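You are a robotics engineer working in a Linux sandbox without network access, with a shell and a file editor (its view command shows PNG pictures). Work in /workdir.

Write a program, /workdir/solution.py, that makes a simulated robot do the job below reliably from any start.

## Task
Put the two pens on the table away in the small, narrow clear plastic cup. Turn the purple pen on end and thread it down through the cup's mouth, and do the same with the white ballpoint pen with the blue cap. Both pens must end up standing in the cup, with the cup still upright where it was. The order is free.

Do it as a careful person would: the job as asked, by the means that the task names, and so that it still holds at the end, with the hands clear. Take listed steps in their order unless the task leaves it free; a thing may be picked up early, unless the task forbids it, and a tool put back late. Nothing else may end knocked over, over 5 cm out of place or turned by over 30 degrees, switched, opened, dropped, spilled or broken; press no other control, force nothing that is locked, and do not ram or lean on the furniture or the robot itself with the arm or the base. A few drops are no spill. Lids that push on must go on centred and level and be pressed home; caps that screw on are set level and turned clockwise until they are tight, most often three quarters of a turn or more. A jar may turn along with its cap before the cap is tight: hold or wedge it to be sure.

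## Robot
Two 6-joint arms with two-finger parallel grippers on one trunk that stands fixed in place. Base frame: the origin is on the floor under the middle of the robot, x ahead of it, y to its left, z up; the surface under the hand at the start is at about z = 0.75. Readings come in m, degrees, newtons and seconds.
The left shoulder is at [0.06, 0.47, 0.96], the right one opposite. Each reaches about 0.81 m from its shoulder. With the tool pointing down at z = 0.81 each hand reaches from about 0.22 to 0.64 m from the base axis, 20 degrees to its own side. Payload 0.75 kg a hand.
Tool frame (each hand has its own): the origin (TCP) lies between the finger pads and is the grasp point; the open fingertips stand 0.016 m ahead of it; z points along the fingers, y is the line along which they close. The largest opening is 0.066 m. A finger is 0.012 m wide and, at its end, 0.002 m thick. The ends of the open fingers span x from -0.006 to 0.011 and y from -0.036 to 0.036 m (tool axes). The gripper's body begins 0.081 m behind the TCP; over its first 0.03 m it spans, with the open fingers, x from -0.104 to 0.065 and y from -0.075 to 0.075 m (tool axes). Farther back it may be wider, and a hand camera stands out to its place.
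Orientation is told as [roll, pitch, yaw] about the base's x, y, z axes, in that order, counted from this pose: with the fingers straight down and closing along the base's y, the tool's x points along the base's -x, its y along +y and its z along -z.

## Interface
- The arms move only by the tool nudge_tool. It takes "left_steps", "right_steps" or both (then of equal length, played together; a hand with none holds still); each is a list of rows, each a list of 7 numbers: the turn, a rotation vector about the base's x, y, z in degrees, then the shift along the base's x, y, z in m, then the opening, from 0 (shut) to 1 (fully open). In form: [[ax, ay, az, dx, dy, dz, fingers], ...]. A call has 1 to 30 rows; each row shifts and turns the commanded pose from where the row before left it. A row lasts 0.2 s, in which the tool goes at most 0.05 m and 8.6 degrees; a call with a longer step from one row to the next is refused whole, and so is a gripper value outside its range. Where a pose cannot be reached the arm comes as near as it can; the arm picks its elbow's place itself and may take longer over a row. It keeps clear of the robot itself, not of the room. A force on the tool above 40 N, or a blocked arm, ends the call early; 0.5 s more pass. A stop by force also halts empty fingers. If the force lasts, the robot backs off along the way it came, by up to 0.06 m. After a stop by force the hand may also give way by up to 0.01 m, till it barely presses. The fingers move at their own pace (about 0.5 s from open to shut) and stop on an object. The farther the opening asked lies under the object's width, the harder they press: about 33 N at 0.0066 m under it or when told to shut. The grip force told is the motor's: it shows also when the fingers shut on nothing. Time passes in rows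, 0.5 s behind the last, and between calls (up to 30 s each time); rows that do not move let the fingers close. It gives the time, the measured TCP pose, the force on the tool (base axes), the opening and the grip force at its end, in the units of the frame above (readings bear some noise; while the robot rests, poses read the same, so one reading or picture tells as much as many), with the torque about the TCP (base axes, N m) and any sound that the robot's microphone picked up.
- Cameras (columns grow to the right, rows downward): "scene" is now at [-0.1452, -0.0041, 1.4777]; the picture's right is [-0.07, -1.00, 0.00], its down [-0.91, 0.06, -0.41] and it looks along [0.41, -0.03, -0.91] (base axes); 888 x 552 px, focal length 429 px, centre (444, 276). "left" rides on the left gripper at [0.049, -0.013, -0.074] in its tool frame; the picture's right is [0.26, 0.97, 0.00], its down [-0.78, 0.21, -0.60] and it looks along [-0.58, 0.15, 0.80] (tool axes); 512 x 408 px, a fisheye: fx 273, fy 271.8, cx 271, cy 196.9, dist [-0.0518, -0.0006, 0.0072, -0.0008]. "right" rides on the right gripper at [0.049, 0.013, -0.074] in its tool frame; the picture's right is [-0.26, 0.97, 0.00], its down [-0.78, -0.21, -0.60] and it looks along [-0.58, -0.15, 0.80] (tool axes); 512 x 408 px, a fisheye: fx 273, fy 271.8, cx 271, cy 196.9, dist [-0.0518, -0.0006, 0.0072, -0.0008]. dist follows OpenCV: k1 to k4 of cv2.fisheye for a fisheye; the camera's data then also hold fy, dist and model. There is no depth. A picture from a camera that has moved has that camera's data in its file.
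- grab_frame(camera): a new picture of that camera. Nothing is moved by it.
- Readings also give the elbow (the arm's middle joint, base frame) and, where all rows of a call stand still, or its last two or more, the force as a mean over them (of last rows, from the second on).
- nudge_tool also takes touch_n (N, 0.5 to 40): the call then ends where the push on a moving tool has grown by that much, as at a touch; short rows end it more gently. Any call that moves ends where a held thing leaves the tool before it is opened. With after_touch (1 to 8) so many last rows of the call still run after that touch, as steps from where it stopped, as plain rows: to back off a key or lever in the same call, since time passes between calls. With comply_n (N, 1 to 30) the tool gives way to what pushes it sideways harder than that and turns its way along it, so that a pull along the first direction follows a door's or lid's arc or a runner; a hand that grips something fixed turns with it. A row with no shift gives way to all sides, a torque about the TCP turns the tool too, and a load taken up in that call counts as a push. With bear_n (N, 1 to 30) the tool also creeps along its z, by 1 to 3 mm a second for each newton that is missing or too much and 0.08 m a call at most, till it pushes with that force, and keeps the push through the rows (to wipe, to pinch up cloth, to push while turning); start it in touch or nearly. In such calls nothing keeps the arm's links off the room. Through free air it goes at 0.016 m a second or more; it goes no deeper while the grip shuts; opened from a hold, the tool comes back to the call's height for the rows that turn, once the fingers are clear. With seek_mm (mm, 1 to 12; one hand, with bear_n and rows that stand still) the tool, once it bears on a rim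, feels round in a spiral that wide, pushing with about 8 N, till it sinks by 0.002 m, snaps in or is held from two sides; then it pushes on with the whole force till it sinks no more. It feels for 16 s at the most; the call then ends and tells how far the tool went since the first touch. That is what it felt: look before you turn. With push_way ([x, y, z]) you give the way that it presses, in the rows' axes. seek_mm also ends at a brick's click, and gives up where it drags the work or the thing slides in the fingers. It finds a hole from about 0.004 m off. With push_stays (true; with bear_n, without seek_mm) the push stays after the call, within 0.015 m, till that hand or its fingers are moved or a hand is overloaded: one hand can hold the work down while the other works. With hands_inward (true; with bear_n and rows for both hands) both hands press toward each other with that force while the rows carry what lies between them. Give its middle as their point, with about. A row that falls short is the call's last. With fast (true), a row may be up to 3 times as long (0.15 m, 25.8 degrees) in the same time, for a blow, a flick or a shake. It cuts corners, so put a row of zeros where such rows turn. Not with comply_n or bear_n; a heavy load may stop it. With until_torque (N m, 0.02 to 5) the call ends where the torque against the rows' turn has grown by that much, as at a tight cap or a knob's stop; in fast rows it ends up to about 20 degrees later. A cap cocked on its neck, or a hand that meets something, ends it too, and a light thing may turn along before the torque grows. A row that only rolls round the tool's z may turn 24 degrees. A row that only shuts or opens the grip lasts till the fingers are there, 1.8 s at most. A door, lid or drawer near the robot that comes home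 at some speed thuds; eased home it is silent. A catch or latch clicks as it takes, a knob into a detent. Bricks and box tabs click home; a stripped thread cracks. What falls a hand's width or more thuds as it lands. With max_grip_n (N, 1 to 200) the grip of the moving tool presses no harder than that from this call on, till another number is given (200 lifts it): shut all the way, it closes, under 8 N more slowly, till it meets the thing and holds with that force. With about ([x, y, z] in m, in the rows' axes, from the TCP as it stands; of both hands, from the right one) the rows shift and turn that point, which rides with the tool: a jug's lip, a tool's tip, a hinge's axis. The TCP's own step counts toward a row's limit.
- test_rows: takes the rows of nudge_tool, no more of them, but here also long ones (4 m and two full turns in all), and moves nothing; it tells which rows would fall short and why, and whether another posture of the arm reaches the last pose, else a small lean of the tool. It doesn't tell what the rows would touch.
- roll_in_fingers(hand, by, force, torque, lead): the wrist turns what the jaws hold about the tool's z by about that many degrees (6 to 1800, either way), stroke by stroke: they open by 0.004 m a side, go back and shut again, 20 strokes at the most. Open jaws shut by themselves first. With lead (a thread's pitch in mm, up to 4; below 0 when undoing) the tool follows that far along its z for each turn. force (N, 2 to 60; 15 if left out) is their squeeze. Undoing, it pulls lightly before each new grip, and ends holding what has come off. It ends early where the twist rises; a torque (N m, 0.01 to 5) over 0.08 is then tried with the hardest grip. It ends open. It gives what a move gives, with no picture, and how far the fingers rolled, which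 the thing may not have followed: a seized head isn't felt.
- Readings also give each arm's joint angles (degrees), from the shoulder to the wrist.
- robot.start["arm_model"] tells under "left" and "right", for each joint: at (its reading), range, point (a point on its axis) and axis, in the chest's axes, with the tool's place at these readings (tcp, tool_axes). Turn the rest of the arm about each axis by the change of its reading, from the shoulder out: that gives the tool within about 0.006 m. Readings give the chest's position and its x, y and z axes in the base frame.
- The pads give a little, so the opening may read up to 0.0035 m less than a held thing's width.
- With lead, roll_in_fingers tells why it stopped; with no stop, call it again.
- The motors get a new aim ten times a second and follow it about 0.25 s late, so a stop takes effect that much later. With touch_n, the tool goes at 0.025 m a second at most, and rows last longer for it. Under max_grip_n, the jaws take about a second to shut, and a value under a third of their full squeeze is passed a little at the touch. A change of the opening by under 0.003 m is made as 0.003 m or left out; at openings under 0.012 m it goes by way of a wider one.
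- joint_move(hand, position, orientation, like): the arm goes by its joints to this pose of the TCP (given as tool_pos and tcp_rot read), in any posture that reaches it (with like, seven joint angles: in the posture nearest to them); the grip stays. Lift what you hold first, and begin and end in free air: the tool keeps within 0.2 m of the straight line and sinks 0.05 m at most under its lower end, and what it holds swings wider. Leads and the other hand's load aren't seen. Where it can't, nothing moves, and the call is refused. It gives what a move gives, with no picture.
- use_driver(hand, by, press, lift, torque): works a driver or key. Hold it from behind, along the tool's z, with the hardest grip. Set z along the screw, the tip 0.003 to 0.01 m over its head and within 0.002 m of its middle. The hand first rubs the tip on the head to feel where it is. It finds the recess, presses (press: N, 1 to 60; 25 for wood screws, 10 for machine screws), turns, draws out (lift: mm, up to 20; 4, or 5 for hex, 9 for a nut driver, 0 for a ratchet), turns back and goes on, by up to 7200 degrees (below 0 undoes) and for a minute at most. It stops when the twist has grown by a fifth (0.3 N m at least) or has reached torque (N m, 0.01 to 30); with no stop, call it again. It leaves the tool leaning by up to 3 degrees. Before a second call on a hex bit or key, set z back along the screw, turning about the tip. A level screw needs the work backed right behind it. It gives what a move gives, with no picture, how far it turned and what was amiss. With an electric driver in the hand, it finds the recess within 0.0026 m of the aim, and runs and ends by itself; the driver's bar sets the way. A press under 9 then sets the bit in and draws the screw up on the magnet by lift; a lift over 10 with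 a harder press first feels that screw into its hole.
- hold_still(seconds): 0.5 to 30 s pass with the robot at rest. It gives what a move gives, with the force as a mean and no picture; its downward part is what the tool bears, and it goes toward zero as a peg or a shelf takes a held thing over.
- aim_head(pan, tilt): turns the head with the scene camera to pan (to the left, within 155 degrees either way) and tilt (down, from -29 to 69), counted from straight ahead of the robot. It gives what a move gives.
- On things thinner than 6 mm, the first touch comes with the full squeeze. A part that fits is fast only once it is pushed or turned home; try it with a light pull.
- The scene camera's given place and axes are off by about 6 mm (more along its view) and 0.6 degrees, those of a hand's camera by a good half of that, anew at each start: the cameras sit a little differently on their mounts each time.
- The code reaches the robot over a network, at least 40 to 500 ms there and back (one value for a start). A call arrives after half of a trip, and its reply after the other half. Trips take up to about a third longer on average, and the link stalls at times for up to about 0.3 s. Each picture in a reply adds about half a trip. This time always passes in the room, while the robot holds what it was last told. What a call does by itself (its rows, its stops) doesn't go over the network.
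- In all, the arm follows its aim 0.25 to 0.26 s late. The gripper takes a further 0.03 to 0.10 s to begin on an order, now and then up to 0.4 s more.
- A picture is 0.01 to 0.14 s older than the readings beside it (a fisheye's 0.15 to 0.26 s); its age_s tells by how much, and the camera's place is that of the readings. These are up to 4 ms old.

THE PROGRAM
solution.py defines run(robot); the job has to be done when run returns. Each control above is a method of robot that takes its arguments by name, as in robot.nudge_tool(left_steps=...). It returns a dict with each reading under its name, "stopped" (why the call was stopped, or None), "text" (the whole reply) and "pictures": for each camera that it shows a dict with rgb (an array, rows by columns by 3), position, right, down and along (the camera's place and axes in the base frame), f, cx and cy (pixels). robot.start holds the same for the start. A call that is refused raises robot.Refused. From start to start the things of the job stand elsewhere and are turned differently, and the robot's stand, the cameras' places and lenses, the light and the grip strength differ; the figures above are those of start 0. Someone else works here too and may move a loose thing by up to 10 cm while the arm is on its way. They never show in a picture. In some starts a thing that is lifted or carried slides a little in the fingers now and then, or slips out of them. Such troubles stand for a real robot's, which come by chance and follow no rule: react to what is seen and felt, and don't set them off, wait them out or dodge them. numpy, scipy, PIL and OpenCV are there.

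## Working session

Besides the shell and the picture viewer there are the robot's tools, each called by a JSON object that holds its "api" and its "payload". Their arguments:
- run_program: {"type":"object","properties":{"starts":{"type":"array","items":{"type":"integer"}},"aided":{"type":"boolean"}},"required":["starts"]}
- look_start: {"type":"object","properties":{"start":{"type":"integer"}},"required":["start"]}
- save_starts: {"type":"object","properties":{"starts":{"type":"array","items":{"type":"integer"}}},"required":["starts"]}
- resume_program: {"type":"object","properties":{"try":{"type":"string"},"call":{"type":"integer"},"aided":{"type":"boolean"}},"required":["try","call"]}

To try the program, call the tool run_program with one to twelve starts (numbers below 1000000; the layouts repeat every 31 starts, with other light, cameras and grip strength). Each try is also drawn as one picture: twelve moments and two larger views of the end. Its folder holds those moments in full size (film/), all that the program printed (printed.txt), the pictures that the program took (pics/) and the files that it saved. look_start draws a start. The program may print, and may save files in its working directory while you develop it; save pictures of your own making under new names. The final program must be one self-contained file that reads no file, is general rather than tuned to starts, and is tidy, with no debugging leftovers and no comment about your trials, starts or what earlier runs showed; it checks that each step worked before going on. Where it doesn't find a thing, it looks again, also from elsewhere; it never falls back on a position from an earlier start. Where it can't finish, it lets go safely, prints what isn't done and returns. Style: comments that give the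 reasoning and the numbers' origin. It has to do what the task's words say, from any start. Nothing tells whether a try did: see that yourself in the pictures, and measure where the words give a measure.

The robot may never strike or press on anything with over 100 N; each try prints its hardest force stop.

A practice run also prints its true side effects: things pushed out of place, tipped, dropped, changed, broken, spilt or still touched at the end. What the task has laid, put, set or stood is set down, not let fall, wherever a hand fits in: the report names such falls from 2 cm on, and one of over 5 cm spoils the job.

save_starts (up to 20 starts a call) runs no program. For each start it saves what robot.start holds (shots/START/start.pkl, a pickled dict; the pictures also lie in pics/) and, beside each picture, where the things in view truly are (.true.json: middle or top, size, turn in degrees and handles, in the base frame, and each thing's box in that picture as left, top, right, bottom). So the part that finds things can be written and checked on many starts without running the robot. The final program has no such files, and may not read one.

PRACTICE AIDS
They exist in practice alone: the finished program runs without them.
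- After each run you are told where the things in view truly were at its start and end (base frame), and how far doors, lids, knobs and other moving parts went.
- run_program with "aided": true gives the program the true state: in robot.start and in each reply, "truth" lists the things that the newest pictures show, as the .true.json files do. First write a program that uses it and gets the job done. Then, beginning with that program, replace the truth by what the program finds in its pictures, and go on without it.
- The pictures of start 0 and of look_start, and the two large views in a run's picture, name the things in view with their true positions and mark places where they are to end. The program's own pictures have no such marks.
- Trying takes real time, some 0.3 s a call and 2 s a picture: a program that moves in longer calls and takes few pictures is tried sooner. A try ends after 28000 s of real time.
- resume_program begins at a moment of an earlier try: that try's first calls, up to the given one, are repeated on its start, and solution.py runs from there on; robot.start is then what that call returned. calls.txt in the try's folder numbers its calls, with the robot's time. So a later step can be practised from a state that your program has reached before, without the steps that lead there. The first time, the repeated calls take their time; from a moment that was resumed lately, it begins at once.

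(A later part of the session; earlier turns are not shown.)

{"api": "run_program", "payload": {"starts": [0,1,2,12,24,28], "aided": true}}

```text
start 0: the program ran to its end; ended at 1029 s after 545 calls; force stops 0; side effects: none; picture: runs/008_start0/film.png
truly, at the start (base frame, m): gel pen middle [0.432, 0.001, 0.757], turned 5.0 degrees; water measure middle [0.347, 0.021, 0.788], turned 2.0 degrees; ballpoint pen middle [0.37, 0.139, 0.755], turned -110.0 degrees; PAID stamp middle [0.32, 0.3, 0.789], turned -90.0 degrees; apple middle [0.6, -0.253, 0.788], turned 90.0 degrees; ink pad middle [0.49, 0.29, 0.758], turned -90.0 degrees; orange middle [0.553, -0.325, 0.788]; stapler arm middle [0.63, 0.131, 0.791], turned to -0.0 degrees (shut 0.0, open 9.0); fruit bowl middle [0.6, -0.3, 0.786], turned 90.0 degrees; water bill envelope middle [0.37, 0.43, 0.752], turned 96.0 degrees; stapler middle [0.63, 0.13, 0.766], turned 90.0 degrees; apple middle [0.641, -0.324, 0.788], turned -170.0 degrees
truly, at the end (base frame, m): gel pen middle [0.35, 0.013, 0.826], turned -150.0 degrees; water measure middle [0.347, 0.021, 0.788], turned 1.0 degrees; ballpoint pen middle [0.347, 0.025, 0.826], turned 17.0 degrees; water bill envelope middle [0.37, 0.43, 0.752], turned 96.0 degrees; junk mail envelope middle [0.38, 0.57, 0.76], turned 94.0 degrees; junk mail envelope middle [0.38, 0.57, 0.756], turned 91.0 degrees; junk mail envelope middle [0.38, 0.57, 0.752], turned 88.0 degrees; PAID stamp middle [0.32, 0.3, 0.789], turned -90.0 degrees; ink pad middle [0.49, 0.29, 0.758], turned -90.0 degrees; junk mail envelope middle [0.38, 0.7, 0.76], turned 94.0 degrees; junk mail envelope middle [0.38, 0.7, 0.756], turned 91.0 degrees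; orange middle [0.553, -0.325, 0.788]; junk mail envelope middle [0.38, 0.7, 0.752], turned 88.0 degrees; calculator 0 key middle [0.593, 0.393, 0.768], slid to -0.0 (shut 0.0, open 0.002); calculator 00 key middle [0.593, 0.361, 0.768], slid to -0.0 (shut 0.0, open 0.002); calculator TIMES key middle [0.593, 0.329, 0.768], slid to -0.0 (shut 0.0, open 0.002)
truly, parts that move: stapler arm turns from 0 (shut) to 9 (open) degrees: -0 at the start, -0 to -0 on the way, -0 at the end; calculator 0 key slides from 0 (shut) to 2 (open) mm: -0 at the start, -0 to -0 on the way, -0 at the end; calculator 00 key slides from 0 (shut) to 2 (open) mm: -0 at the start, -0 to -0 on the way, -0 at the end; calculator TIMES key slides from 0 (shut) to 2 (open) mm: -0 at the start, -0 to -0 on the way, -0 at the end; calculator TOTAL key slides from 0 (shut) to 2 (open) mm: -0 at the start, -0 to -0 on the way, -0 at the end; calculator PLUS key slides from 0 (shut) to 2 (open) mm: -0 at the start, -0 to -0 on the way, -0 at the end; calculator 3 key slides from 0 (shut) to 2 (open) mm: -0 at the start, -0 to -0 on the way, -0 at the end; calculator MINUS key slides from 0 (shut) to 2 (open) mm: -0 at the start, -0 to -0 on the way, -0 at the end
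167 Starting this step anew: no pen lies where a hand can take it
191 Starting this step anew: no pen lies where a hand can take it
227 Starting this step anew: no pen lies where a hand can take it
249 Starting this step anew: no pen lies where a hand can take it
285 Starting this step anew: no pen lies where a hand can take it
307 Starting this step anew: no pen lies where a hand can take it
343 Starting this step anew: no pen lies where a hand can take it
369 Starting this step anew: no pen lies where a hand can take it
405 Starting this step anew: no pen lies where a hand can take it
429 Starting this step anew: no pen lies where a hand can take it
465 Starting this step anew: no pen lies where a hand can take it
487 Starting this step anew: no pen lies where a hand can take it
523 Starting this step anew: no pen lies where a hand can take it
545 Starting this step anew: no pen lies where a hand can take it
545 The purple pen stands in the cup.
545 Not done: the white pen is not seen in the cup.

start 1: the program ran to its end; ended at 993 s after 524 calls; force stops 0; side effects: none; picture: runs/008_start1/film.png
truly, at the start (base frame, m): gel pen middle [0.331, -0.114, 0.757], turned 80.0 degrees; water measure middle [0.523, 0.035, 0.788], turned -129.0 degrees; ballpoint pen middle [0.454, 0.113, 0.755], turned -90.0 degrees; PAID stamp middle [0.32, 0.25, 0.789], turned -90.0 degrees; ink pad middle [0.49, 0.24, 0.758], turned -90.0 degrees; water bill envelope middle [0.37, 0.38, 0.752], turned 96.0 degrees; stapler arm middle [0.63, 0.081, 0.791], turned to -0.0 degrees (shut 0.0, open 9.0); calculator TOTAL key middle [0.593, 0.247, 0.768], slid to -0.0 (shut 0.0, open 0.002); calculator TIMES key middle [0.593, 0.279, 0.768], slid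 to -0.0 (shut 0.0, open 0.002); stapler middle [0.63, 0.08, 0.766], turned 90.0 degrees; calculator PLUS key middle [0.62, 0.247, 0.768], slid to -0.0 (shut 0.0, open 0.002); calculator 00 key middle [0.593, 0.311, 0.768], slid to -0.0 (shut 0.0, open 0.002); calculator 3 key middle [0.62, 0.279, 0.768], slid to -0.0 (shut 0.0, open 0.002); apple middle [0.6, -0.303, 0.788], turned 90.0 degrees; calculator MINUS key middle [0.647, 0.247, 0.768], slid to -0.0 (shut 0.0, open 0.002); orange middle [0.553, -0.375, 0.788]
truly, at the end (base frame, m): gel pen middle [0.527, 0.027, 0.826], turned -163.0 degrees; water measure middle [0.523, 0.035, 0.788], turned -129.0 degrees; ballpoint pen middle [0.517, 0.041, 0.826], turned 43.0 degrees; junk mail envelope middle [0.38, 0.52, 0.76], turned 94.0 degrees; junk mail envelope middle [0.38, 0.52, 0.756], turned 91.0 degrees; junk mail envelope middle [0.38, 0.52, 0.752], turned 88.0 degrees; water bill envelope middle [0.37, 0.38, 0.752], turned 96.0 degrees; junk mail envelope middle [0.38, 0.65, 0.76], turned 94.0 degrees; junk mail envelope middle [0.38, 0.65, 0.756], turned 91.0 degrees; junk mail envelope middle [0.38, 0.65, 0.752], turned 88.0 degrees; PAID stamp middle [0.32, 0.25, 0.789], turned -90.0 degrees; orange middle [0.553, -0.375, 0.788]; ink pad middle [0.49, 0.24, 0.758], turned -90.0 degrees; fruit bowl middle [0.6, -0.35, 0.786], turned 90.0 degrees; calculator 0 key middle [0.593, 0.343, 0.768], slid to -0.0 (shut 0.0, open 0.002); apple middle [0.6, -0.303, 0.788], turned 90.0 degrees
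truly, parts that move: stapler arm turns from 0 (shut) to 9 (open) degrees: -0 at the start, -0 to -0 on the way, -0 at the end; calculator TOTAL key slides from 0 (shut) to 2 (open) mm: -0 at the start, -0 to -0 on the way, -0 at the end; calculator TIMES key slides from 0 (shut) to 2 (open) mm: -0 at the start, -0 to -0 on the way, -0 at the end; calculator PLUS key slides from 0 (shut) to 2 (open) mm: -0 at the start, -0 to -0 on the way, -0 at the end; calculator 00 key slides from 0 (shut) to 2 (open) mm: -0 at the start, -0 to -0 on the way, -0 at the end; calculator 3 key slides from 0 (shut) to 2 (open) mm: -0 at the start, -0 to -0 on the way, -0 at the end; calculator MINUS key slides from 0 (shut) to 2 (open) mm: -0 at the start, -0 to -0 on the way, -0 at the end; calculator 0 key slides from 0 (shut) to 2 (open) mm: -0 at the start, -0 to -0 on the way, -0 at the end
150 Starting this step anew: no pen lies where a hand can take it
172 Starting this step anew: no pen lies where a hand can take it
210 Starting this step anew: no pen lies where a hand can take it
232 Starting this step anew: no pen lies where a hand can take it
268 Starting this step anew: no pen lies where a hand can take it
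290 Starting this step anew: no pen lies where a hand can take it
326 Starting this step anew: no pen lies where a hand can take it
348 Starting this step anew: no pen lies where a hand can take it
384 Starting this step anew: no pen lies where a hand can take it
406 Starting this step anew: no pen lies where a hand can take it
444 Starting this step anew: no pen lies where a hand can take it
466 Starting this step anew: no pen lies where a hand can take it
502 Starting this step anew: no pen lies where a hand can take it
524 Starting this step anew: no pen lies where a hand can take it
524 The purple pen stands in the cup.
524 Not done: the white pen is not seen in the cup.

start 2: the program ran to its end; ended at 204 s after 123 calls; force stops 0; side effects: none; picture: runs/008_start2/film.png
truly, at the start (base frame, m): gel pen middle [0.446, -0.136, 0.757], turned 123.0 degrees; water measure middle [0.364, -0.009, 0.788], turned 138.0 degrees; ballpoint pen middle [0.42, 0.094, 0.755], turned -81.0 degrees; PAID stamp middle [0.37, 0.25, 0.789], turned -90.0 degrees; ink pad middle [0.54, 0.24, 0.758], turned -90.0 degrees; water bill envelope middle [0.42, 0.38, 0.752], turned 96.0 degrees; calculator TOTAL key middle [0.643, 0.247, 0.768], slid to -0.0 (shut 0.0, open 0.002); stapler arm middle [0.68, 0.081, 0.791], turned to -0.0 degrees (shut 0.0, open 9.0); calculator TIMES key middle [0.643, 0.279, 0.768], slid to -0.0 (shut 0.0, open 0.002); orange middle [0.603, -0.375, 0.788]
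truly, at the end (base frame, m): gel pen middle [0.366, -0.017, 0.826], turned -173.0 degrees; water measure middle [0.364, -0.009, 0.788], turned 138.0 degrees; ballpoint pen middle [0.367, -0.003, 0.826], turned 171.0 degrees; junk mail envelope middle [0.43, 0.52, 0.76], turned 94.0 degrees; junk mail envelope middle [0.43, 0.52, 0.756], turned 91.0 degrees; junk mail envelope middle [0.43, 0.52, 0.752], turned 88.0 degrees; water bill envelope middle [0.42, 0.38, 0.752], turned 96.0 degrees; PAID stamp middle [0.37, 0.25, 0.789], turned -90.0 degrees; junk mail envelope middle [0.43, 0.65, 0.76], turned 94.0 degrees; junk mail envelope middle [0.43, 0.65, 0.756], turned 91.0 degrees; junk mail envelope middle [0.43, 0.65, 0.752], turned 88.0 degrees; orange middle [0.603, -0.375, 0.788]; ink pad middle [0.54, 0.24, 0.758], turned -90.0 degrees; fruit bowl middle [0.65, -0.35, 0.786], turned 90.0 degrees; calculator 0 key middle [0.643, 0.343, 0.768], slid to -0.0 (shut 0.0, open 0.002); apple middle [0.65, -0.303, 0.788], turned 90.0 degrees
truly, parts that move: calculator TOTAL key slides from 0 (shut) to 2 (open) mm: -0 at the start, -0 to -0 on the way, -0 at the end; stapler arm turns from 0 (shut) to 9 (open) degrees: -0 at the start, -0 to -0 on the way, -0 at the end; calculator TIMES key slides from 0 (shut) to 2 (open) mm: -0 at the start, -0 to -0 on the way, -0 at the end; calculator 0 key slides from 0 (shut) to 2 (open) mm: -0 at the start, -0 to -0 on the way, -0 at the end; calculator 00 key slides from 0 (shut) to 2 (open) mm: -0 at the start, -0 to -0 on the way, -0 at the end; calculator 1 key slides from 0 (shut) to 2 (open) mm: -0 at the start, -0 to -0 on the way, -0 at the end; calculator PLUS key slides from 0 (shut) to 2 (open) mm: -0 at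 the start, -0 to -0 on the way, -0 at the end; calculator 3 key slides from 0 (shut) to 2 (open) mm: -0 at the start, -0 to -0 on the way, -0 at the end
123 The purple pen stands in the cup.
123 The white pen stands in the cup.

start 12: the program ran to its end; ended at 241 s after 165 calls; force stops 0; side effects: water measure tipped; water measure was pushed out of place; picture: runs/008_start12/film.png
truly, at the start (base frame, m): gel pen middle [0.499, -0.14, 0.757], turned -98.0 degrees; water measure middle [0.451, 0.111, 0.788], turned 73.0 degrees; ballpoint pen middle [0.474, 0.176, 0.755], turned 90.0 degrees; PAID stamp middle [0.32, 0.3, 0.789], turned -90.0 degrees; orange middle [0.553, -0.325, 0.788]; apple middle [0.6, -0.253, 0.788], turned 90.0 degrees; fruit bowl middle [0.6, -0.3, 0.786], turned 90.0 degrees; ink pad middle [0.49, 0.29, 0.758], turned -90.0 degrees; apple middle [0.641, -0.324, 0.788], turned -170.0 degrees
truly, at the end (base frame, m): gel pen middle [0.426, 0.055, 0.76], turned 162.0 degrees; water measure middle [0.442, 0.109, 0.772], turned -8.0 degrees; ballpoint pen middle [0.414, 0.057, 0.762], turned -21.0 degrees; water bill envelope middle [0.37, 0.43, 0.752], turned 96.0 degrees; junk mail envelope middle [0.38, 0.57, 0.76], turned 94.0 degrees; junk mail envelope middle [0.38, 0.57, 0.756], turned 91.0 degrees; junk mail envelope middle [0.38, 0.57, 0.752], turned 88.0 degrees; PAID stamp middle [0.32, 0.3, 0.789], turned -90.0 degrees; junk mail envelope middle [0.38, 0.7, 0.76], turned 94.0 degrees; orange middle [0.553, -0.325, 0.788]; ink pad middle [0.49, 0.29, 0.758], turned -90.0 degrees; junk mail envelope middle [0.38, 0.7, 0.756], turned 91.0 degrees; junk mail envelope middle [0.38,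 0.7, 0.752], turned 88.0 degrees; calculator 0 key middle [0.593, 0.393, 0.768], slid to -0.0 (shut 0.0, open 0.002); calculator 00 key middle [0.593, 0.361, 0.768], slid to -0.0 (shut 0.0, open 0.002); calculator TIMES key middle [0.593, 0.329, 0.768], slid to -0.0 (shut 0.0, open 0.002)
truly, parts that move: calculator 0 key slides from 0 (shut) to 2 (open) mm: -0 at the start, -0 to -0 on the way, -0 at the end; calculator 00 key slides from 0 (shut) to 2 (open) mm: -0 at the start, -0 to -0 on the way, -0 at the end; calculator TIMES key slides from 0 (shut) to 2 (open) mm: -0 at the start, -0 to -0 on the way, -0 at the end; stapler arm turns from 0 (shut) to 9 (open) degrees: -0 at the start, -0 to -0 on the way, -0 at the end; calculator TOTAL key slides from 0 (shut) to 2 (open) mm: -0 at the start, -0 to -0 on the way, -0 at the end; calculator PLUS key slides from 0 (shut) to 2 (open) mm: -0 at the start, -0 to -0 on the way, -0 at the end; calculator MINUS key slides from 0 (shut) to 2 (open) mm: -0 at the start, -0 to -0 on the way, -0 at the end; calculator 3 key slides from 0 (shut) to 2 (open) mm: -0 at the start, -0 to -0 on the way, -0 at the end
116 Starting this step anew: the cup is no longer as it stood
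162 Starting this step anew: the cup is no longer as it stood
165 The purple pen stands in the cup.
165 The white pen stands in the cup.

start 24: the program ran to its end; ended at 178 s after 120 calls; force stops 0; side effects: none; picture: runs/008_start24/film.png
truly, at the start (base frame, m): gel pen middle [0.512, -0.08, 0.757], turned 73.0 degrees; water measure middle [0.364, -0.075, 0.788], turned -110.0 degrees; ballpoint pen middle [0.476, 0.079, 0.755], turned 60.0 degrees; orange middle [0.553, -0.325, 0.788]; apple middle [0.6, -0.253, 0.788], turned 90.0 degrees; PAID stamp middle [0.32, 0.3, 0.789], turned -90.0 degrees; fruit bowl middle [0.6, -0.3, 0.786], turned 90.0 degrees; apple middle [0.641, -0.324, 0.788], turned -170.0 degrees; ink pad middle [0.49, 0.29, 0.758], turned -90.0 degrees
truly, at the end (base frame, m): gel pen middle [0.365, -0.082, 0.826], turned 3.0 degrees; water measure middle [0.364, -0.075, 0.788], turned -110.0 degrees; ballpoint pen middle [0.363, -0.068, 0.826], turned -174.0 degrees; water bill envelope middle [0.37, 0.43, 0.752], turned 96.0 degrees; junk mail envelope middle [0.38, 0.57, 0.76], turned 94.0 degrees; junk mail envelope middle [0.38, 0.57, 0.756], turned 91.0 degrees; junk mail envelope middle [0.38, 0.57, 0.752], turned 88.0 degrees; PAID stamp middle [0.32, 0.3, 0.789], turned -90.0 degrees; junk mail envelope middle [0.38, 0.7, 0.76], turned 94.0 degrees; ink pad middle [0.49, 0.29, 0.758], turned -90.0 degrees; junk mail envelope middle [0.38, 0.7, 0.756], turned 91.0 degrees; junk mail envelope middle [0.38, 0.7, 0.752], turned 88.0 degrees; orange middle [0.553, -0.325, 0.788]; calculator 0 key middle [0.593, 0.393, 0.768], slid to -0.0 (shut 0.0, open 0.002); calculator 00 key middle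 [0.593, 0.361, 0.768], slid to -0.0 (shut 0.0, open 0.002); calculator TIMES key middle [0.593, 0.329, 0.768], slid to -0.0 (shut 0.0, open 0.002)
truly, parts that move: calculator 0 key slides from 0 (shut) to 2 (open) mm: -0 at the start, -0 to -0 on the way, -0 at the end; calculator 00 key slides from 0 (shut) to 2 (open) mm: -0 at the start, -0 to -0 on the way, -0 at the end; calculator TIMES key slides from 0 (shut) to 2 (open) mm: -0 at the start, -0 to -0 on the way, -0 at the end; stapler arm turns from 0 (shut) to 9 (open) degrees: -0 at the start, -0 to -0 on the way, -0 at the end; calculator TOTAL key slides from 0 (shut) to 2 (open) mm: -0 at the start, -0 to -0 on the way, -0 at the end; calculator PLUS key slides from 0 (shut) to 2 (open) mm: -0 at the start, -0 to -0 on the way, -0 at the end; calculator 3 key slides from 0 (shut) to 2 (open) mm: -0 at the start, -0 to -0 on the way, -0 at the end; calculator MINUS key slides from 0 (shut) to 2 (open) mm: -0 at the start, -0 to -0 on the way, -0 at the end
120 The purple pen stands in the cup.
120 The white pen stands in the cup.

start 28: the program ran to its end; ended at 238 s after 131 calls; force stops 0; side effects: none; picture: runs/008_start28/film.png
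truly, at the start (base frame, m): gel pen middle [0.37, -0.052, 0.757], turned 29.0 degrees; water measure middle [0.521, 0.091, 0.788], turned 111.0 degrees; ballpoint pen middle [0.338, 0.174, 0.755], turned -132.0 degrees; PAID stamp middle [0.32, 0.35, 0.789], turned -90.0 degrees; apple middle [0.6, -0.203, 0.788], turned 90.0 degrees; orange middle [0.553, -0.275, 0.788]; ink pad middle [0.49, 0.34, 0.758], turned -90.0 degrees; fruit bowl middle [0.6, -0.25, 0.786], turned 90.0 degrees; apple middle [0.641, -0.273, 0.788], turned -170.0 degrees; water bill envelope middle [0.37, 0.48, 0.752], turned 96.0 degrees; calculator TOTAL key middle [0.593, 0.347, 0.768], slid to -0.0 (shut 0.0, open 0.002); stapler arm middle [0.63, 0.182, 0.791], turned to -0.0 degrees (shut 0.0, open 9.0); calculator TIMES key middle [0.593, 0.379, 0.768], slid to -0.0 (shut 0.0, open 0.002); calculator PLUS key middle [0.62, 0.347, 0.768], slid to -0.0 (shut 0.0, open 0.002)
truly, at the end (base frame, m): gel pen middle [0.522, 0.086, 0.826], turned 160.0 degrees; water measure middle [0.521, 0.091, 0.788], turned 111.0 degrees; ballpoint pen middle [0.524, 0.1, 0.826], turned -159.0 degrees; PAID stamp middle [0.32, 0.35, 0.789], turned -90.0 degrees; water bill envelope middle [0.37, 0.48, 0.752], turned 96.0 degrees; junk mail envelope middle [0.38, 0.62, 0.76], turned 94.0 degrees; junk mail envelope middle [0.38, 0.62, 0.756], turned 91.0 degrees; junk mail envelope middle [0.38, 0.62, 0.752], turned 88.0 degrees; ink pad middle [0.49, 0.34, 0.758], turned -90.0 degrees; calculator 0 key middle [0.593, 0.443, 0.768], slid to -0.0 (shut 0.0, open 0.002); calculator 00 key middle [0.593, 0.411, 0.768], slid to -0.0 (shut 0.0, open 0.002); calculator TIMES key middle [0.593, 0.379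, 0.768], slid to -0.0 (shut 0.0, open 0.002); orange middle [0.553, -0.275, 0.788]; calculator TOTAL key middle [0.593, 0.347, 0.768], slid to -0.0 (shut 0.0, open 0.002); calculator 1 key middle [0.62, 0.443, 0.768], slid to -0.0 (shut 0.0, open 0.002); calculator 2 key middle [0.62, 0.411, 0.768], slid to -0.0 (shut 0.0, open 0.002)
truly, parts that move: calculator TOTAL key slides from 0 (shut) to 2 (open) mm: -0 at the start, -0 to -0 on the way, -0 at the end; stapler arm turns from 0 (shut) to 9 (open) degrees: -0 at the start, -0 to -0 on the way, -0 at the end; calculator TIMES key slides from 0 (shut) to 2 (open) mm: -0 at the start, -0 to -0 on the way, -0 at the end; calculator PLUS key slides from 0 (shut) to 2 (open) mm: -0 at the start, -0 to -0 on the way, -0 at the end; calculator 0 key slides from 0 (shut) to 2 (open) mm: -0 at the start, -0 to -0 on the way, -0 at the end; calculator 00 key slides from 0 (shut) to 2 (open) mm: -0 at the start, -0 to -0 on the way, -0 at the end; calculator 1 key slides from 0 (shut) to 2 (open) mm: -0 at the start, -0 to -0 on the way, -0 at the end; calculator 3 key slides from 0 (shut) to 2 (open) mm: -0 at the start, -0 to -0 on the way, -0 at the end
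131 The purple pen stands in the cup.
131 The white pen stands in the cup.
```

```bash
cd /workdir && cat runs/008_start12/out.txt | cut -c1-190; echo; head -42 runs/008_start0/out.txt | cut -c1-190
```

```text
[4] cup 0.75 [432.9 122.6] 0.32
[4] pick white [457.5 187.1] Grasp(cost=np.float64(1.355661101248908), hand='left', end=1, slant=10)
[6] cup 0.72 [432.5 122.2] 0.14
[7] hover white d [ 11.9 -14.3   0. ] turn 358.8 [[33, 87]]
[10] hover white d [1.9 2.5 0. ] turn -0.1 [[6, 87]]
[23] gap 0.0094
[25] cup 0.74 [432.9 122.6] 0.14
[27] anchor 0.68 [-8.4 -4.7  2.2] [2.4 1.3 1.5]
[30] see_held white tip [-38.  41. 166.] lean [-0.  -1.9] dtip [-34.4   9.4   0.6] [[48, 75], [42, 90]] ERR [-8.1 -7.4  4.5] cup [433.  122.6]
[35] see_held white tip [-2.3 29.7 96.9] lean [-0.5  4.5] dtip [-0.7  0.3 -0.2] [[45, 63], [45, 90]] ERR [-6.9 -5.6  5.2] cup [433.  122.7]
[40] see_held white tip [ 3.8  1.7 85.9] lean [1.1 4. ] dtip [ 2.7  1.2 -0.6] [[45, 54], [45, 87]] ERR [-4.8 -4.2  4.2] cup [433.  122.6]
[46] see_held white tip [-0.9  0.2 84.6] lean [1.3 3.9] dtip [ 0.3 -0.  -0.7] [[45, 54], [45, 78]] ERR [-5.3 -3.9  3.9] cup [433.2 122.7]
[51] see_held white tip [ 0.1 -1.2 57.8] lean [0.2 4. ] dtip [-0.  -0.1  0.7] [[45, 69], [45, 96]] ERR [-4.6 -4.1  4.1] cup [433.3 122.8]
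[57] see_held white tip [ 2.1  5.8 21.4] lean [0.4 4.1] dtip [-0.2  0.2  0.7] [[48, 81], [27, 96]] ERR [-4.3 -4.   4.7] cup [433.  122.6]
[65] inspect white tip [ 4.2  9.8 13.1] lean [-10.3 -19.9] dtip [0.7 1.6 4.3] [[9, 87], [0, 99]] ERR [ 1.1 -2.6  7.6] cup [433.7 122.3]
[67] cup 0.72 [432.8 122. ] 0.32
[69] anchor 0.64 [-14.2  11.5   4. ] [ 0.4 -1.5 -0.8]
[71] inspect purple tip [-0.  -0.   3.5] lean [0. 0.] dtip [-0. -0. -0.] [[0], [0]] ERR [-47. 250.  69.] cup [433.9 121.6]
[73] inspect purple tip [-0.  -0.   3.5] lean [-0.  0.] dtip [-0. -0. -0.] [[0], [0]] ERR [-47. 250.  69.] cup [434.1 121.6]
[75] inspect white tip [-0.3  0.2 40.5] lean [-12.8 -17.6] dtip [-0.3  0.2 37. ] [[0, 78], [0, 84]] ERR [-6.4 -9.6 35.3] cup [433.9 121.5]
[77] inspect white tip [ 5.5 11.2  8.7] lean [-11.7 -19.1] dtip [ 5.5 11.2  5.2] [[45, 90], [0, 99]] ERR [ 0.8 -0.3  3.2] cup [433.9 121.6]
[78] pick purple [ 480.  -125.4] Grasp(cost=np.float64(0.1619029925626614), hand='right', end=-1, slant=10)
[80] cup 0.73 [432.3 121.9] 0.14
[81] hover purple d [ 19.1 -11.9   0. ] turn 3.2 [[90]]
[84] hover purple d [-1.8  0.4  0. ] turn 0.3 [[96]]
[96] gap 0.0155
[98] cup 0.73 [433.2 122.1] 0.14
[100] anchor 0.65 [-14.1  11.8   4.8] [ 0.5 -1.1 -0.7]
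[102] inspect white tip [ 5.2 11.9  7.6] lean [-11.  -19.7] dtip [-0.4  0.6 -1.1] [[45, 90], [0, 99]] ERR [ 1.3 -0.3  2. ] cup [433.1 122. ]
[102] second [6.  2.6] [ 6. -6.] [0.  6.8] az 82
[105] see_held purple tip [  3.1  28.1 156.3] lean [5.4 6.7] dtip [-23.    4.5   3.7] [[129], [132]] ERR [ 1.8 -2.5 -0. ] cup [433.7 121.5]
[110] see_held purple tip [25.9 27.3 94.9] lean [-0.   6.7] dtip [0.6 1.8 0.3] [[120], [132]] ERR [ 1.9 -1.3 -0.1] cup [433.6 121.7]
[116] PRINT Starting this step anew: the cup is no longer as it stood
[122] cup 0.76 [424.  108.5] 0.32
[124] cup 0.74 [424.2 108.6] 0.14
[126] anchor 0.49 [-5.6  9.1  3.8] [ 1.   0.3 -0.5]
[128] inspect white tip [ 2.8 12.7  7.5] lean [ -7.6 -21.4] dtip [-2.3  0.8 -0.1] [[48, 90], [0, 99]] ERR [ 1.  -0.5  1.9] cup [424.2 108.7]
[128] second [6.1 2.7] [ 9. -3.] [-2.3  4.6] az 90
[131] see_held purple tip [ 26.6  48.1 150.9] lean [-1.5 -2.7] dtip [ 5.4 19.6 -3.7] [[135], [138]] ERR [ 3.7 -1.3 -1.7] cup [424.8 108.7]
[136] see_held purple tip [19.2 27.9 99.2] lean [-2.7  4.7] dtip [-1.7  0.2  0.3] [[141], [138]] ERR [ 2.9 -0.1 -2.7] cup [424.7 108.7]
[142] see_held purple tip [ 6.   3.6 87.2] lean [-2.6  4.7] dtip [0.1 0.1 0. ] [[141], [138]] ERR [ 1.7 -0.5 -1.6] cup [424.8 108.6]
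[148] see_held purple tip [ 6.1  0.3 57.1] lean [-2.3  5.2] dtip [-0.6 -0.   0.8] [[147], [138]] ERR [ 2.2 -0.2 -0.8] cup [424.3 108.3]
[154] see_held purple tip [ 8.2  0.3 23. ] lean [-2.   3.1] dtip [-1.1  1.6  1.2] [[126], [123]] ERR [0.7 0.2 0.3] cup [424.7 109.2]
[162] PRINT Starting this step anew: the cup is no longer as it stood
[165] PRINT The purple pen stands in the cup.
[165] PRINT The white pen stands in the cup.

[4] cup 0.60 [339.2  10. ] 0.32
[4] pick purple [423.6  -9.6] Grasp(cost=np.float32(0.58214885), hand='right', end=-1, slant=10)
[6] cup 0.58 [339.2  10. ] 0.14
[7] hover purple d [11.7 14.9  0. ] turn -2.8 [[93]]
[10] hover purple d [-3.4  2.2  0. ] turn 0.1 [[93]]
[22] gap 0.0156
[25] cup 0.67 [339.7   9.8] 0.14
[27] anchor 0.70 [  0.1 -10.3   1.8] [ 0.8  1.5 -1.3]
[30] see_held purple tip [ 11.2 -36.5 182.9] lean [-2.  -8.7] dtip [ 6.4 -5.1 16.1] [[141], [141]] ERR [-2.3  3.6  2.5] cup [339.6  10. ]
[35] see_held purple tip [  8.4 -29.6  95.2] lean [-0. -4.] dtip [ 2.6 -2.2 -2.8] [[138], [141]] ERR [-1.6  2.3  1.6] cup [339.8   9.8]
[41] see_held purple tip [ 2.7 -0.3 86.6] lean [ 0.5 -3.8] dtip [ 0.9 -0.7 -0.6] [[141], [144]] ERR [-0.7  1.9  0.9] cup [339.8  10. ]
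[47] see_held purple tip [-2.4 -1.5 82.9] lean [ 1.4 -3.3] dtip [-0.2  0.1 -0.5] [[141], [141]] ERR [-0.6  2.3  0.3] cup [339.8   9.9]
[53] see_held purple tip [ 0.8 -0.6 89.2] lean [ 0.4 -3.9] dtip [0.2 0.  0.4] [[141], [144]] ERR [-0.7  2.4  0.6] cup [339.9   9.8]
[58] see_held purple tip [ 1.   0.1 56.5] lean [-0.1 -4.4] dtip [ 1.5 -0.4  0.1] [[141], [138]] ERR [-0.1  1.5  0.8] cup [339.9   9.8]
[64] see_held purple tip [ 2.2 -4.6 19.6] lean [ 0.3 -3.9] dtip [ 0.8 -0.8  1. ] [[138], [132]] ERR [-0.5  1.4  3. ] cup [339.8   9.5]
[71] inspect purple tip [ 2.2 -6.2  7.2] lean [-0.2  0.6] dtip [ 0.6 -0.1 -0.4] [[138], [129]] ERR [-0.1  1.6  3.7] cup [339.5   9.7]
[73] cup 0.67 [339.6  10.1] 0.32
[73] pick white [359.5 127.7] Grasp(cost=np.float64(0.606549989480845), hand='left', end=1, slant=10)
[76] cup 0.63 [339.7  10.1] 0.14
[77] hover white d [10.5  4.2  0. ] turn -0.7 [[9, 90]]
[80] hover white d [-0.6  0.1  0. ] turn -0.4 [[3, 90]]
[90] gap 0.0092
[92] cup 0.62 [339.7  10.3] 0.14
[94] anchor 0.44 [-3.8 -4.8  1.3] [0.5 0.7 0.4]
[96] anchor 0.66 [ -6.5 -13.9   6.7] [2.1 0.1 1.3]
[98] inspect purple tip [ 2.1 -7.   6.4] lean [0.  0.7] dtip [-0.1 -0.7 -0.7] [[141], [132]] ERR [0.1 0.9 2.9] cup [339.8  10.4]
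[98] second [-1.6 10.2] [-4.5  4.5] [2.3 4.6] az -101
[101] see_held white tip [-13.6  32.1 168.8] lean [2.5 5.7] dtip [-5.4 -8.6  8.1] [[48, 87], [45, 96]] ERR [-1.4  2.3  3.9] cup [339.7  10.2]
[106] see_held white tip [-7.4 38.7 96. ] lean [2.1 4.6] dtip [ 1.6 -1.1  0.3] [[45, 60], [45, 96]] ERR [0.3 1.5 3.2] cup [339.8  10.4]
[110] see_held white tip [-1.2 10.7 89. ] lean [2.7 4.5] dtip [-0.7 -0.1  1.8] [[0, 60], [45, 96]] ERR [-0.8  1.4  5.2] cup [339.6  10.3]
[116] see_held white tip [-1.8  8.  58.4] lean [3.  4.2] dtip [-0.5 -0.1 -0.2] [[0, 54], [42, 96]] ERR [-1.   1.3  4.6] cup [339.7  10.3]
[122] see_held white tip [-3.   4.4 23.1] lean [3.  4.7] dtip [0.3 0.  3.2] [[0, 36], [18, 90]] ERR [-0.2  1.3  8.2] cup [339.6  10.2]
[130] inspect purple tip [ 2.3 -8.2  7.3] lean [0.4 0.6] dtip [ 0.3 -1.2  0.9] [[141], [129]] ERR [-0.2  0.6  3.8] cup [339.4  10. ]
[130] inspect white tip [-5.3  2.8  7.9] lean [2.2 1.2] dtip [-2.7  0.8 -1.9] [[0, 12], [0, 99]] ERR [-2.6  0.3  4.3] cup [339.4  10. ]
[132] cup 0.61 [338.9   9.8] 0.32
[134] anchor 0.68 [-1.6 -7.5  0.2] [ 0.2  1.2 -1.4]
[136] inspect purple tip [ 4.9 -7.9  9.9] lean [0.6 0.6] dtip [2.6 0.2 2.6] [[9], [126]] ERR [2.7 0.8 6.3] cup [338.8   9.9]
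[138] inspect purple tip [ 5.8 -7.7  8.3] lean [0.2 0.5] dtip [ 5.8 -7.7  4.8] [[9], [129]] ERR [3.1 1.  4.8] cup [338.8   9.7]
[140] inspect white tip [ 2.7 10.  10.8] lean [-2.  -5.5] dtip [ 2.7 10.   7.3] [[0, 60], [0, 78]] ERR [ 0.2 -0.9  6.9] cup [339.    9.8]
[142] inspect white tip [0.1 3.  8.1] lean [-0.2  1.2] dtip [0.1 3.  4.6] [[0, 93], [0, 99]] ERR [-0.2  0.5  4.6] cup [339.    9.8]
[167] PRINT Starting this step anew: no pen lies where a hand can take it
[168] cup 0.61 [339.    9.8] 0.32
```

```bash
cd /workdir && wc -l src/*.py dev/* && cat src/a_base.py
```

```text
  250 src/a_base.py
  340 src/b_vision.py
  195 src/c_plan.py
  348 src/d_job.py
    5 dev/build.sh
   39 dev/camfit.py
   16 dev/e2.py
   55 dev/e3.py
   32 dev/kin.py
    6 dev/layouts.py
   17 dev/lg.py
   50 dev/logger.py
   57 dev/mock.py
   37 dev/mv.py
    7 dev/v.py
 1454 total
import collections
import copy
import functools
import itertools

import cv2
import numpy as np
from scipy import ndimage
from scipy.optimize import least_squares
from scipy.spatial.transform import Rotation

# ---------------------------------------------------------------- measures (m, degrees, N)
TABLE = 0.75
UP = np.array([0.0, 0.0, 1.0])
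HANDS = ("left", "right")
FULL_GAP = 0.066          # the gripper's largest opening
FINGER_AHEAD = 0.016      # fingertips ahead of the TCP
PEN_LENGTH, CAP_LENGTH = 0.145, 0.052
PEN_RADIUS = {"purple": 0.0075, "white": 0.0045}
CUP_HEIGHT, CUP_RIM, CUP_FOOT = 0.075, 0.023, 0.0193   # height and outer radii
CUP_FLOOR, CUP_WALL = 0.0035, 0.002                    # thicknesses, the wall's rounded up
CLUTTER = TABLE + 0.09    # stamp, bowl and stapler all end below this height


class Trouble(Exception):
    """A step did not work; the job looks again and starts that pen anew."""


# ---------------------------------------------------------------- geometry
def turn(vector):
    """Rotation matrix of a rotation vector in degrees."""
    return Rotation.from_rotvec(np.radians(vector)).as_matrix()


def rotvec(matrix):
    return np.degrees(Rotation.from_matrix(matrix).as_rotvec())


def rot_x(deg):
    c, s = np.cos(np.radians(deg)), np.sin(np.radians(deg))
    return np.array([[1, 0, 0], [0, c, -s], [0, s, c]])


def rot_y(deg):
    c, s = np.cos(np.radians(deg)), np.sin(np.radians(deg))
    return np.array([[c, 0, s], [0, 1, 0], [-s, 0, c]])


def rot_z(deg):
    c, s = np.cos(np.radians(deg)), np.sin(np.radians(deg))
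    return np.array([[c, -s, 0], [s, c, 0], [0, 0, 1]])


def unit(v):
    return v / np.maximum(np.linalg.norm(v, axis=-1, keepdims=True), 1e-12)


def flat(v):
    return np.asarray(v) * [1, 1, 0]


def size(v):
    return float(np.linalg.norm(v))


def bearing(v):
    return float(np.degrees(np.arctan2(v[1], v[0])))


def heading(deg):
    return rot_z(deg)[:, 0]


def angle_between(a, b):
    return float(np.degrees(np.arccos(np.clip(unit(a) @ unit(b), -1, 1))))


def swing(a, b):
    """The shortest rotation that takes direction a to direction b."""
    return turn(unit(np.cross(a, b)) * angle_between(a, b))


def pointing(azimuth, down):
    """Tool axes for fingers that point along azimuth, so far below level, and close level."""
    return rot_z(azimuth) @ rot_y(down + 90)


def segment_distance(points, a, b):
    t = np.clip((points - a) @ (b - a) / ((b - a) @ (b - a)), 0, 1)
    return np.linalg.norm(points - a - t[..., None] * (b - a), axis=-1)


# ---------------------------------------------------------------- arm kinematics
# Link lengths and joint ranges are those of robot.start["arm_model"]; its third joint is fixed
# and is left out. The left arm's waist and roll joints count the other way round.
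SHOULDER = {"left": np.array([0.06, 0.47, 0.96]), "right": np.array([0.06, -0.47, 0.96])}
MIRROR = {"left": -1, "right": 1}
UPPER_ARM, FOREARM, WRIST_TO_TCP = np.array([0.06, 0.0, 0.3]), 0.3, 0.2
JOINT_LOW = np.array([-170, -104, 2, -170, -105, -170.0])
JOINT_HIGH = np.array([170, 70, 178, 170, 126, 170.0])


def forward(hand, q):
    """TCP place and tool axes at these joint angles."""
    m = MIRROR[hand]
    axes = rot_z(m * q[0]) @ rot_y(q[1])
    elbow = SHOULDER[hand] + axes @ UPPER_ARM
    axes = axes @ rot_y(q[2] - 90)
    wrist = elbow + FOREARM * axes[:, 0]
    axes = axes @ rot_x(m * q[3]) @ rot_y(q[4]) @ rot_x(m * q[5]) @ rot_y(90)
    return wrist + WRIST_TO_TCP * axes[:, 2], axes


def inverse(hand, place, axes):
    """Joint angles with the elbow up and the wrist bent to its positive side, or None.

    Rows cannot take the wrist through its straight position, so all postures keep to that side."""
    m = MIRROR[hand]
    wrist = place - WRIST_TO_TCP * axes[:, 2] - SHOULDER[hand]
    upper = size(UPPER_ARM)
    cos_bend = (wrist @ wrist - upper ** 2 - FOREARM ** 2) / (2 * upper * FOREARM)
    if abs(cos_bend) > 1:
        return None
    bend, crank = np.arccos(cos_bend), np.arctan2(UPPER_ARM[0], UPPER_ARM[2])
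    lean = np.arctan2(size(wrist[:2]), wrist[2]) - np.arctan2(FOREARM * np.sin(bend), upper + FOREARM * cos_bend)
    shoulder, elbow = np.degrees([lean - crank, bend + crank])
    rest = (rot_z(bearing(wrist)) @ rot_y(shoulder + elbow - 90)).T @ axes @ rot_y(-90)
    roll = np.degrees(np.arctan2(rest[1, 0], -rest[2, 0]))
    rest = rot_x(-roll) @ rest
    pitch, spin = np.degrees([np.arctan2(-rest[2, 0], rest[0, 0]), np.arctan2(-rest[1, 2], rest[1, 1])])
    q = np.array([m * bearing(wrist), shoulder, elbow, m * roll, pitch, m * spin])
    return q if np.all(q >= JOINT_LOW) and np.all(q <= JOINT_HIGH) else None


def strain(hand, place, axes):
    """0 where the arm reaches this pose with room for corrections, 1 at the last that is allowed, else inf."""
    q = inverse(hand, place, axes)
    if q is None:
        return np.inf
    stretch = size(place - WRIST_TO_TCP * axes[:, 2] - SHOULDER[hand])  # the straight arm has 0.606
    worst = max(0, (stretch - 0.54) / 0.055, (25 - q[4]) / 13, 1 - (min(*(q - JOINT_LOW)[[1, 3, 5]], *(JOINT_HIGH - q)) - 4) / 14)
    return worst ** 2 if worst <= 1 else np.inf


# ---------------------------------------------------------------- one arm
class Arm:
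    """Keeps book of the commanded pose (aim), which the rows of nudge_tool count from."""

    def __init__(self, robot, hand, readings):
        self.robot, self.hand, self.readings = robot, hand, readings
        self.aim, self.aim_axes = self.place, self.axes
        self.opening = min(1.0, self.gap / FULL_GAP)
        self.held = None  # the pen in the fingers, in tool axes

    @property
    def place(self):
        return np.array(self.readings[self.hand + "_tool_pos"])

    @property
    def axes(self):
        roll, pitch, yaw = self.readings[self.hand + "_tcp_rot"]
        return rot_z(yaw) @ rot_y(pitch) @ rot_x(roll) @ np.diag([-1.0, 1.0, -1.0])

    @property
    def joints(self):
        return np.delete(np.array(self.readings[self.hand + "_joint angles"], float), 2)

    @property
    def gap(self):
        return self.readings[self.hand + "_finger_gap"]

    @property
    def push(self):
        """The upward force on the tool."""
        return self.readings[self.hand + "_force"][2]

    def play(self, poses, step=0.04, rest=0, **options):
        """Command these (place, axes) poses one after the other, at most step and 8 degrees a row."""
        rows = []
        for place, axes in poses:
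            twist, shift = rotvec(axes @ self.aim_axes.T), place - self.aim
            n = int(max(size(shift) / step, size(twist) / 8)) + 1
            rows += [[*map(float, twist / n), *map(float, shift / n), self.opening]] * n
            self.aim, self.aim_axes = place, axes
        rows += [[0.0] * 6 + [self.opening]] * rest
        for first in range(0, len(rows), 30):
            try:
                reply = self.robot.nudge_tool(**{self.hand + "_steps": rows[first:first + 30]}, **options)
                self.readings.update(reply)
                fault = reply["stopped"] or ("out of reach" if "out of reach" in reply["text"] else None)
            except self.robot.Refused as refusal:
                fault = str(refusal)
            if self.held is not None and self.gap < self.held.radius:
                self.held, fault = None, "the pen has slipped out"
            if fault:
                # After a stop the robot commands about the pose that it has got to.
                self.aim, self.aim_axes = self.place, self.axes
                raise Trouble(f"{self.hand} arm: {fault}")

    def shift(self, by, step=0.03):
        self.play([(self.aim + by, self.aim_axes)], step)

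    def sweep(self, postures):
        """Move evenly in the joints through these postures: no joint runs into its end that way."""
        poses = []
        for start, end in zip(postures, postures[1:]):
            fine = [forward(self.hand, q) for q in np.linspace(start, end, 21)]
            # The fastest twentieth sets the pace: 0.035 m or 7.5 degrees a row, and 9 degrees in a joint.
            pace = max(max(size(b[0] - a[0]) / 0.035, size(rotvec(b[1] @ a[1].T)) / 7.5) for a, b in zip(fine, fine[1:]))
            n = int(max(20 * pace, np.abs(end - start).max() / 9)) + 1
            poses += [forward(self.hand, q) for q in np.linspace(start, end, n + 1)[1:]]
        self.play(poses, rest=1)

    def joint_move(self, place, axes):
        roll_pitch_yaw = Rotation.from_matrix(axes @ np.diag([-1.0, 1.0, -1.0])).as_euler("xyz", degrees=True)
        q = inverse(self.hand, place, axes)
        like = {} if q is None else {"like": np.insert(q, 2, 0).tolist()}
        try:
            self.readings.update(self.robot.joint_move(
                hand=self.hand, position=place.tolist(), orientation=roll_pitch_yaw.tolist(), **like))
        except self.robot.Refused as refusal:
            raise Trouble(f"{self.hand} arm: {refusal}")
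        self.aim, self.aim_axes = self.place, self.axes

    def go(self, place, axes, point=np.zeros(3), step=0.015, rounds=4):
        """Bring the readings to this pose; what counts is point (tool axes).

        Friction leaves the tool some millimetres off its command, so what is missing is added to it."""
        for gain in [1.0] + [0.7] * (rounds - 1):
            miss = place + axes @ point - self.place - self.axes @ point
            twist = rotvec(axes @ self.axes.T)
            if size(miss) < 0.0012 and size(twist) < 1.5:
                break
            if size(self.aim - self.place) > 0.035:
                raise Trouble(f"{self.hand} arm: it does not follow")
            new_axes = turn(gain * twist) @ self.aim_axes if size(twist) > 1 else self.aim_axes
            self.play([(self.aim + miss + (self.aim_axes - new_axes) @ point, new_axes)], step, rest=1)

    def fingers(self, gap, rest=3, **options):
        self.opening = float(min(1.0, gap / FULL_GAP))
        self.play([], rest=rest, **options)

    def touch_down(self):
        """Sink in small steps till the table pushes back, then ease off. The arm gives 2.5 N a millimetre."""
        free = self.push
        for _ in range(16):
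            self.shift(-0.0025 * UP)
            if self.push > free + 7:
                return self.shift(0.002 * UP)
        raise Trouble(f"{self.hand} arm: no table felt")
```

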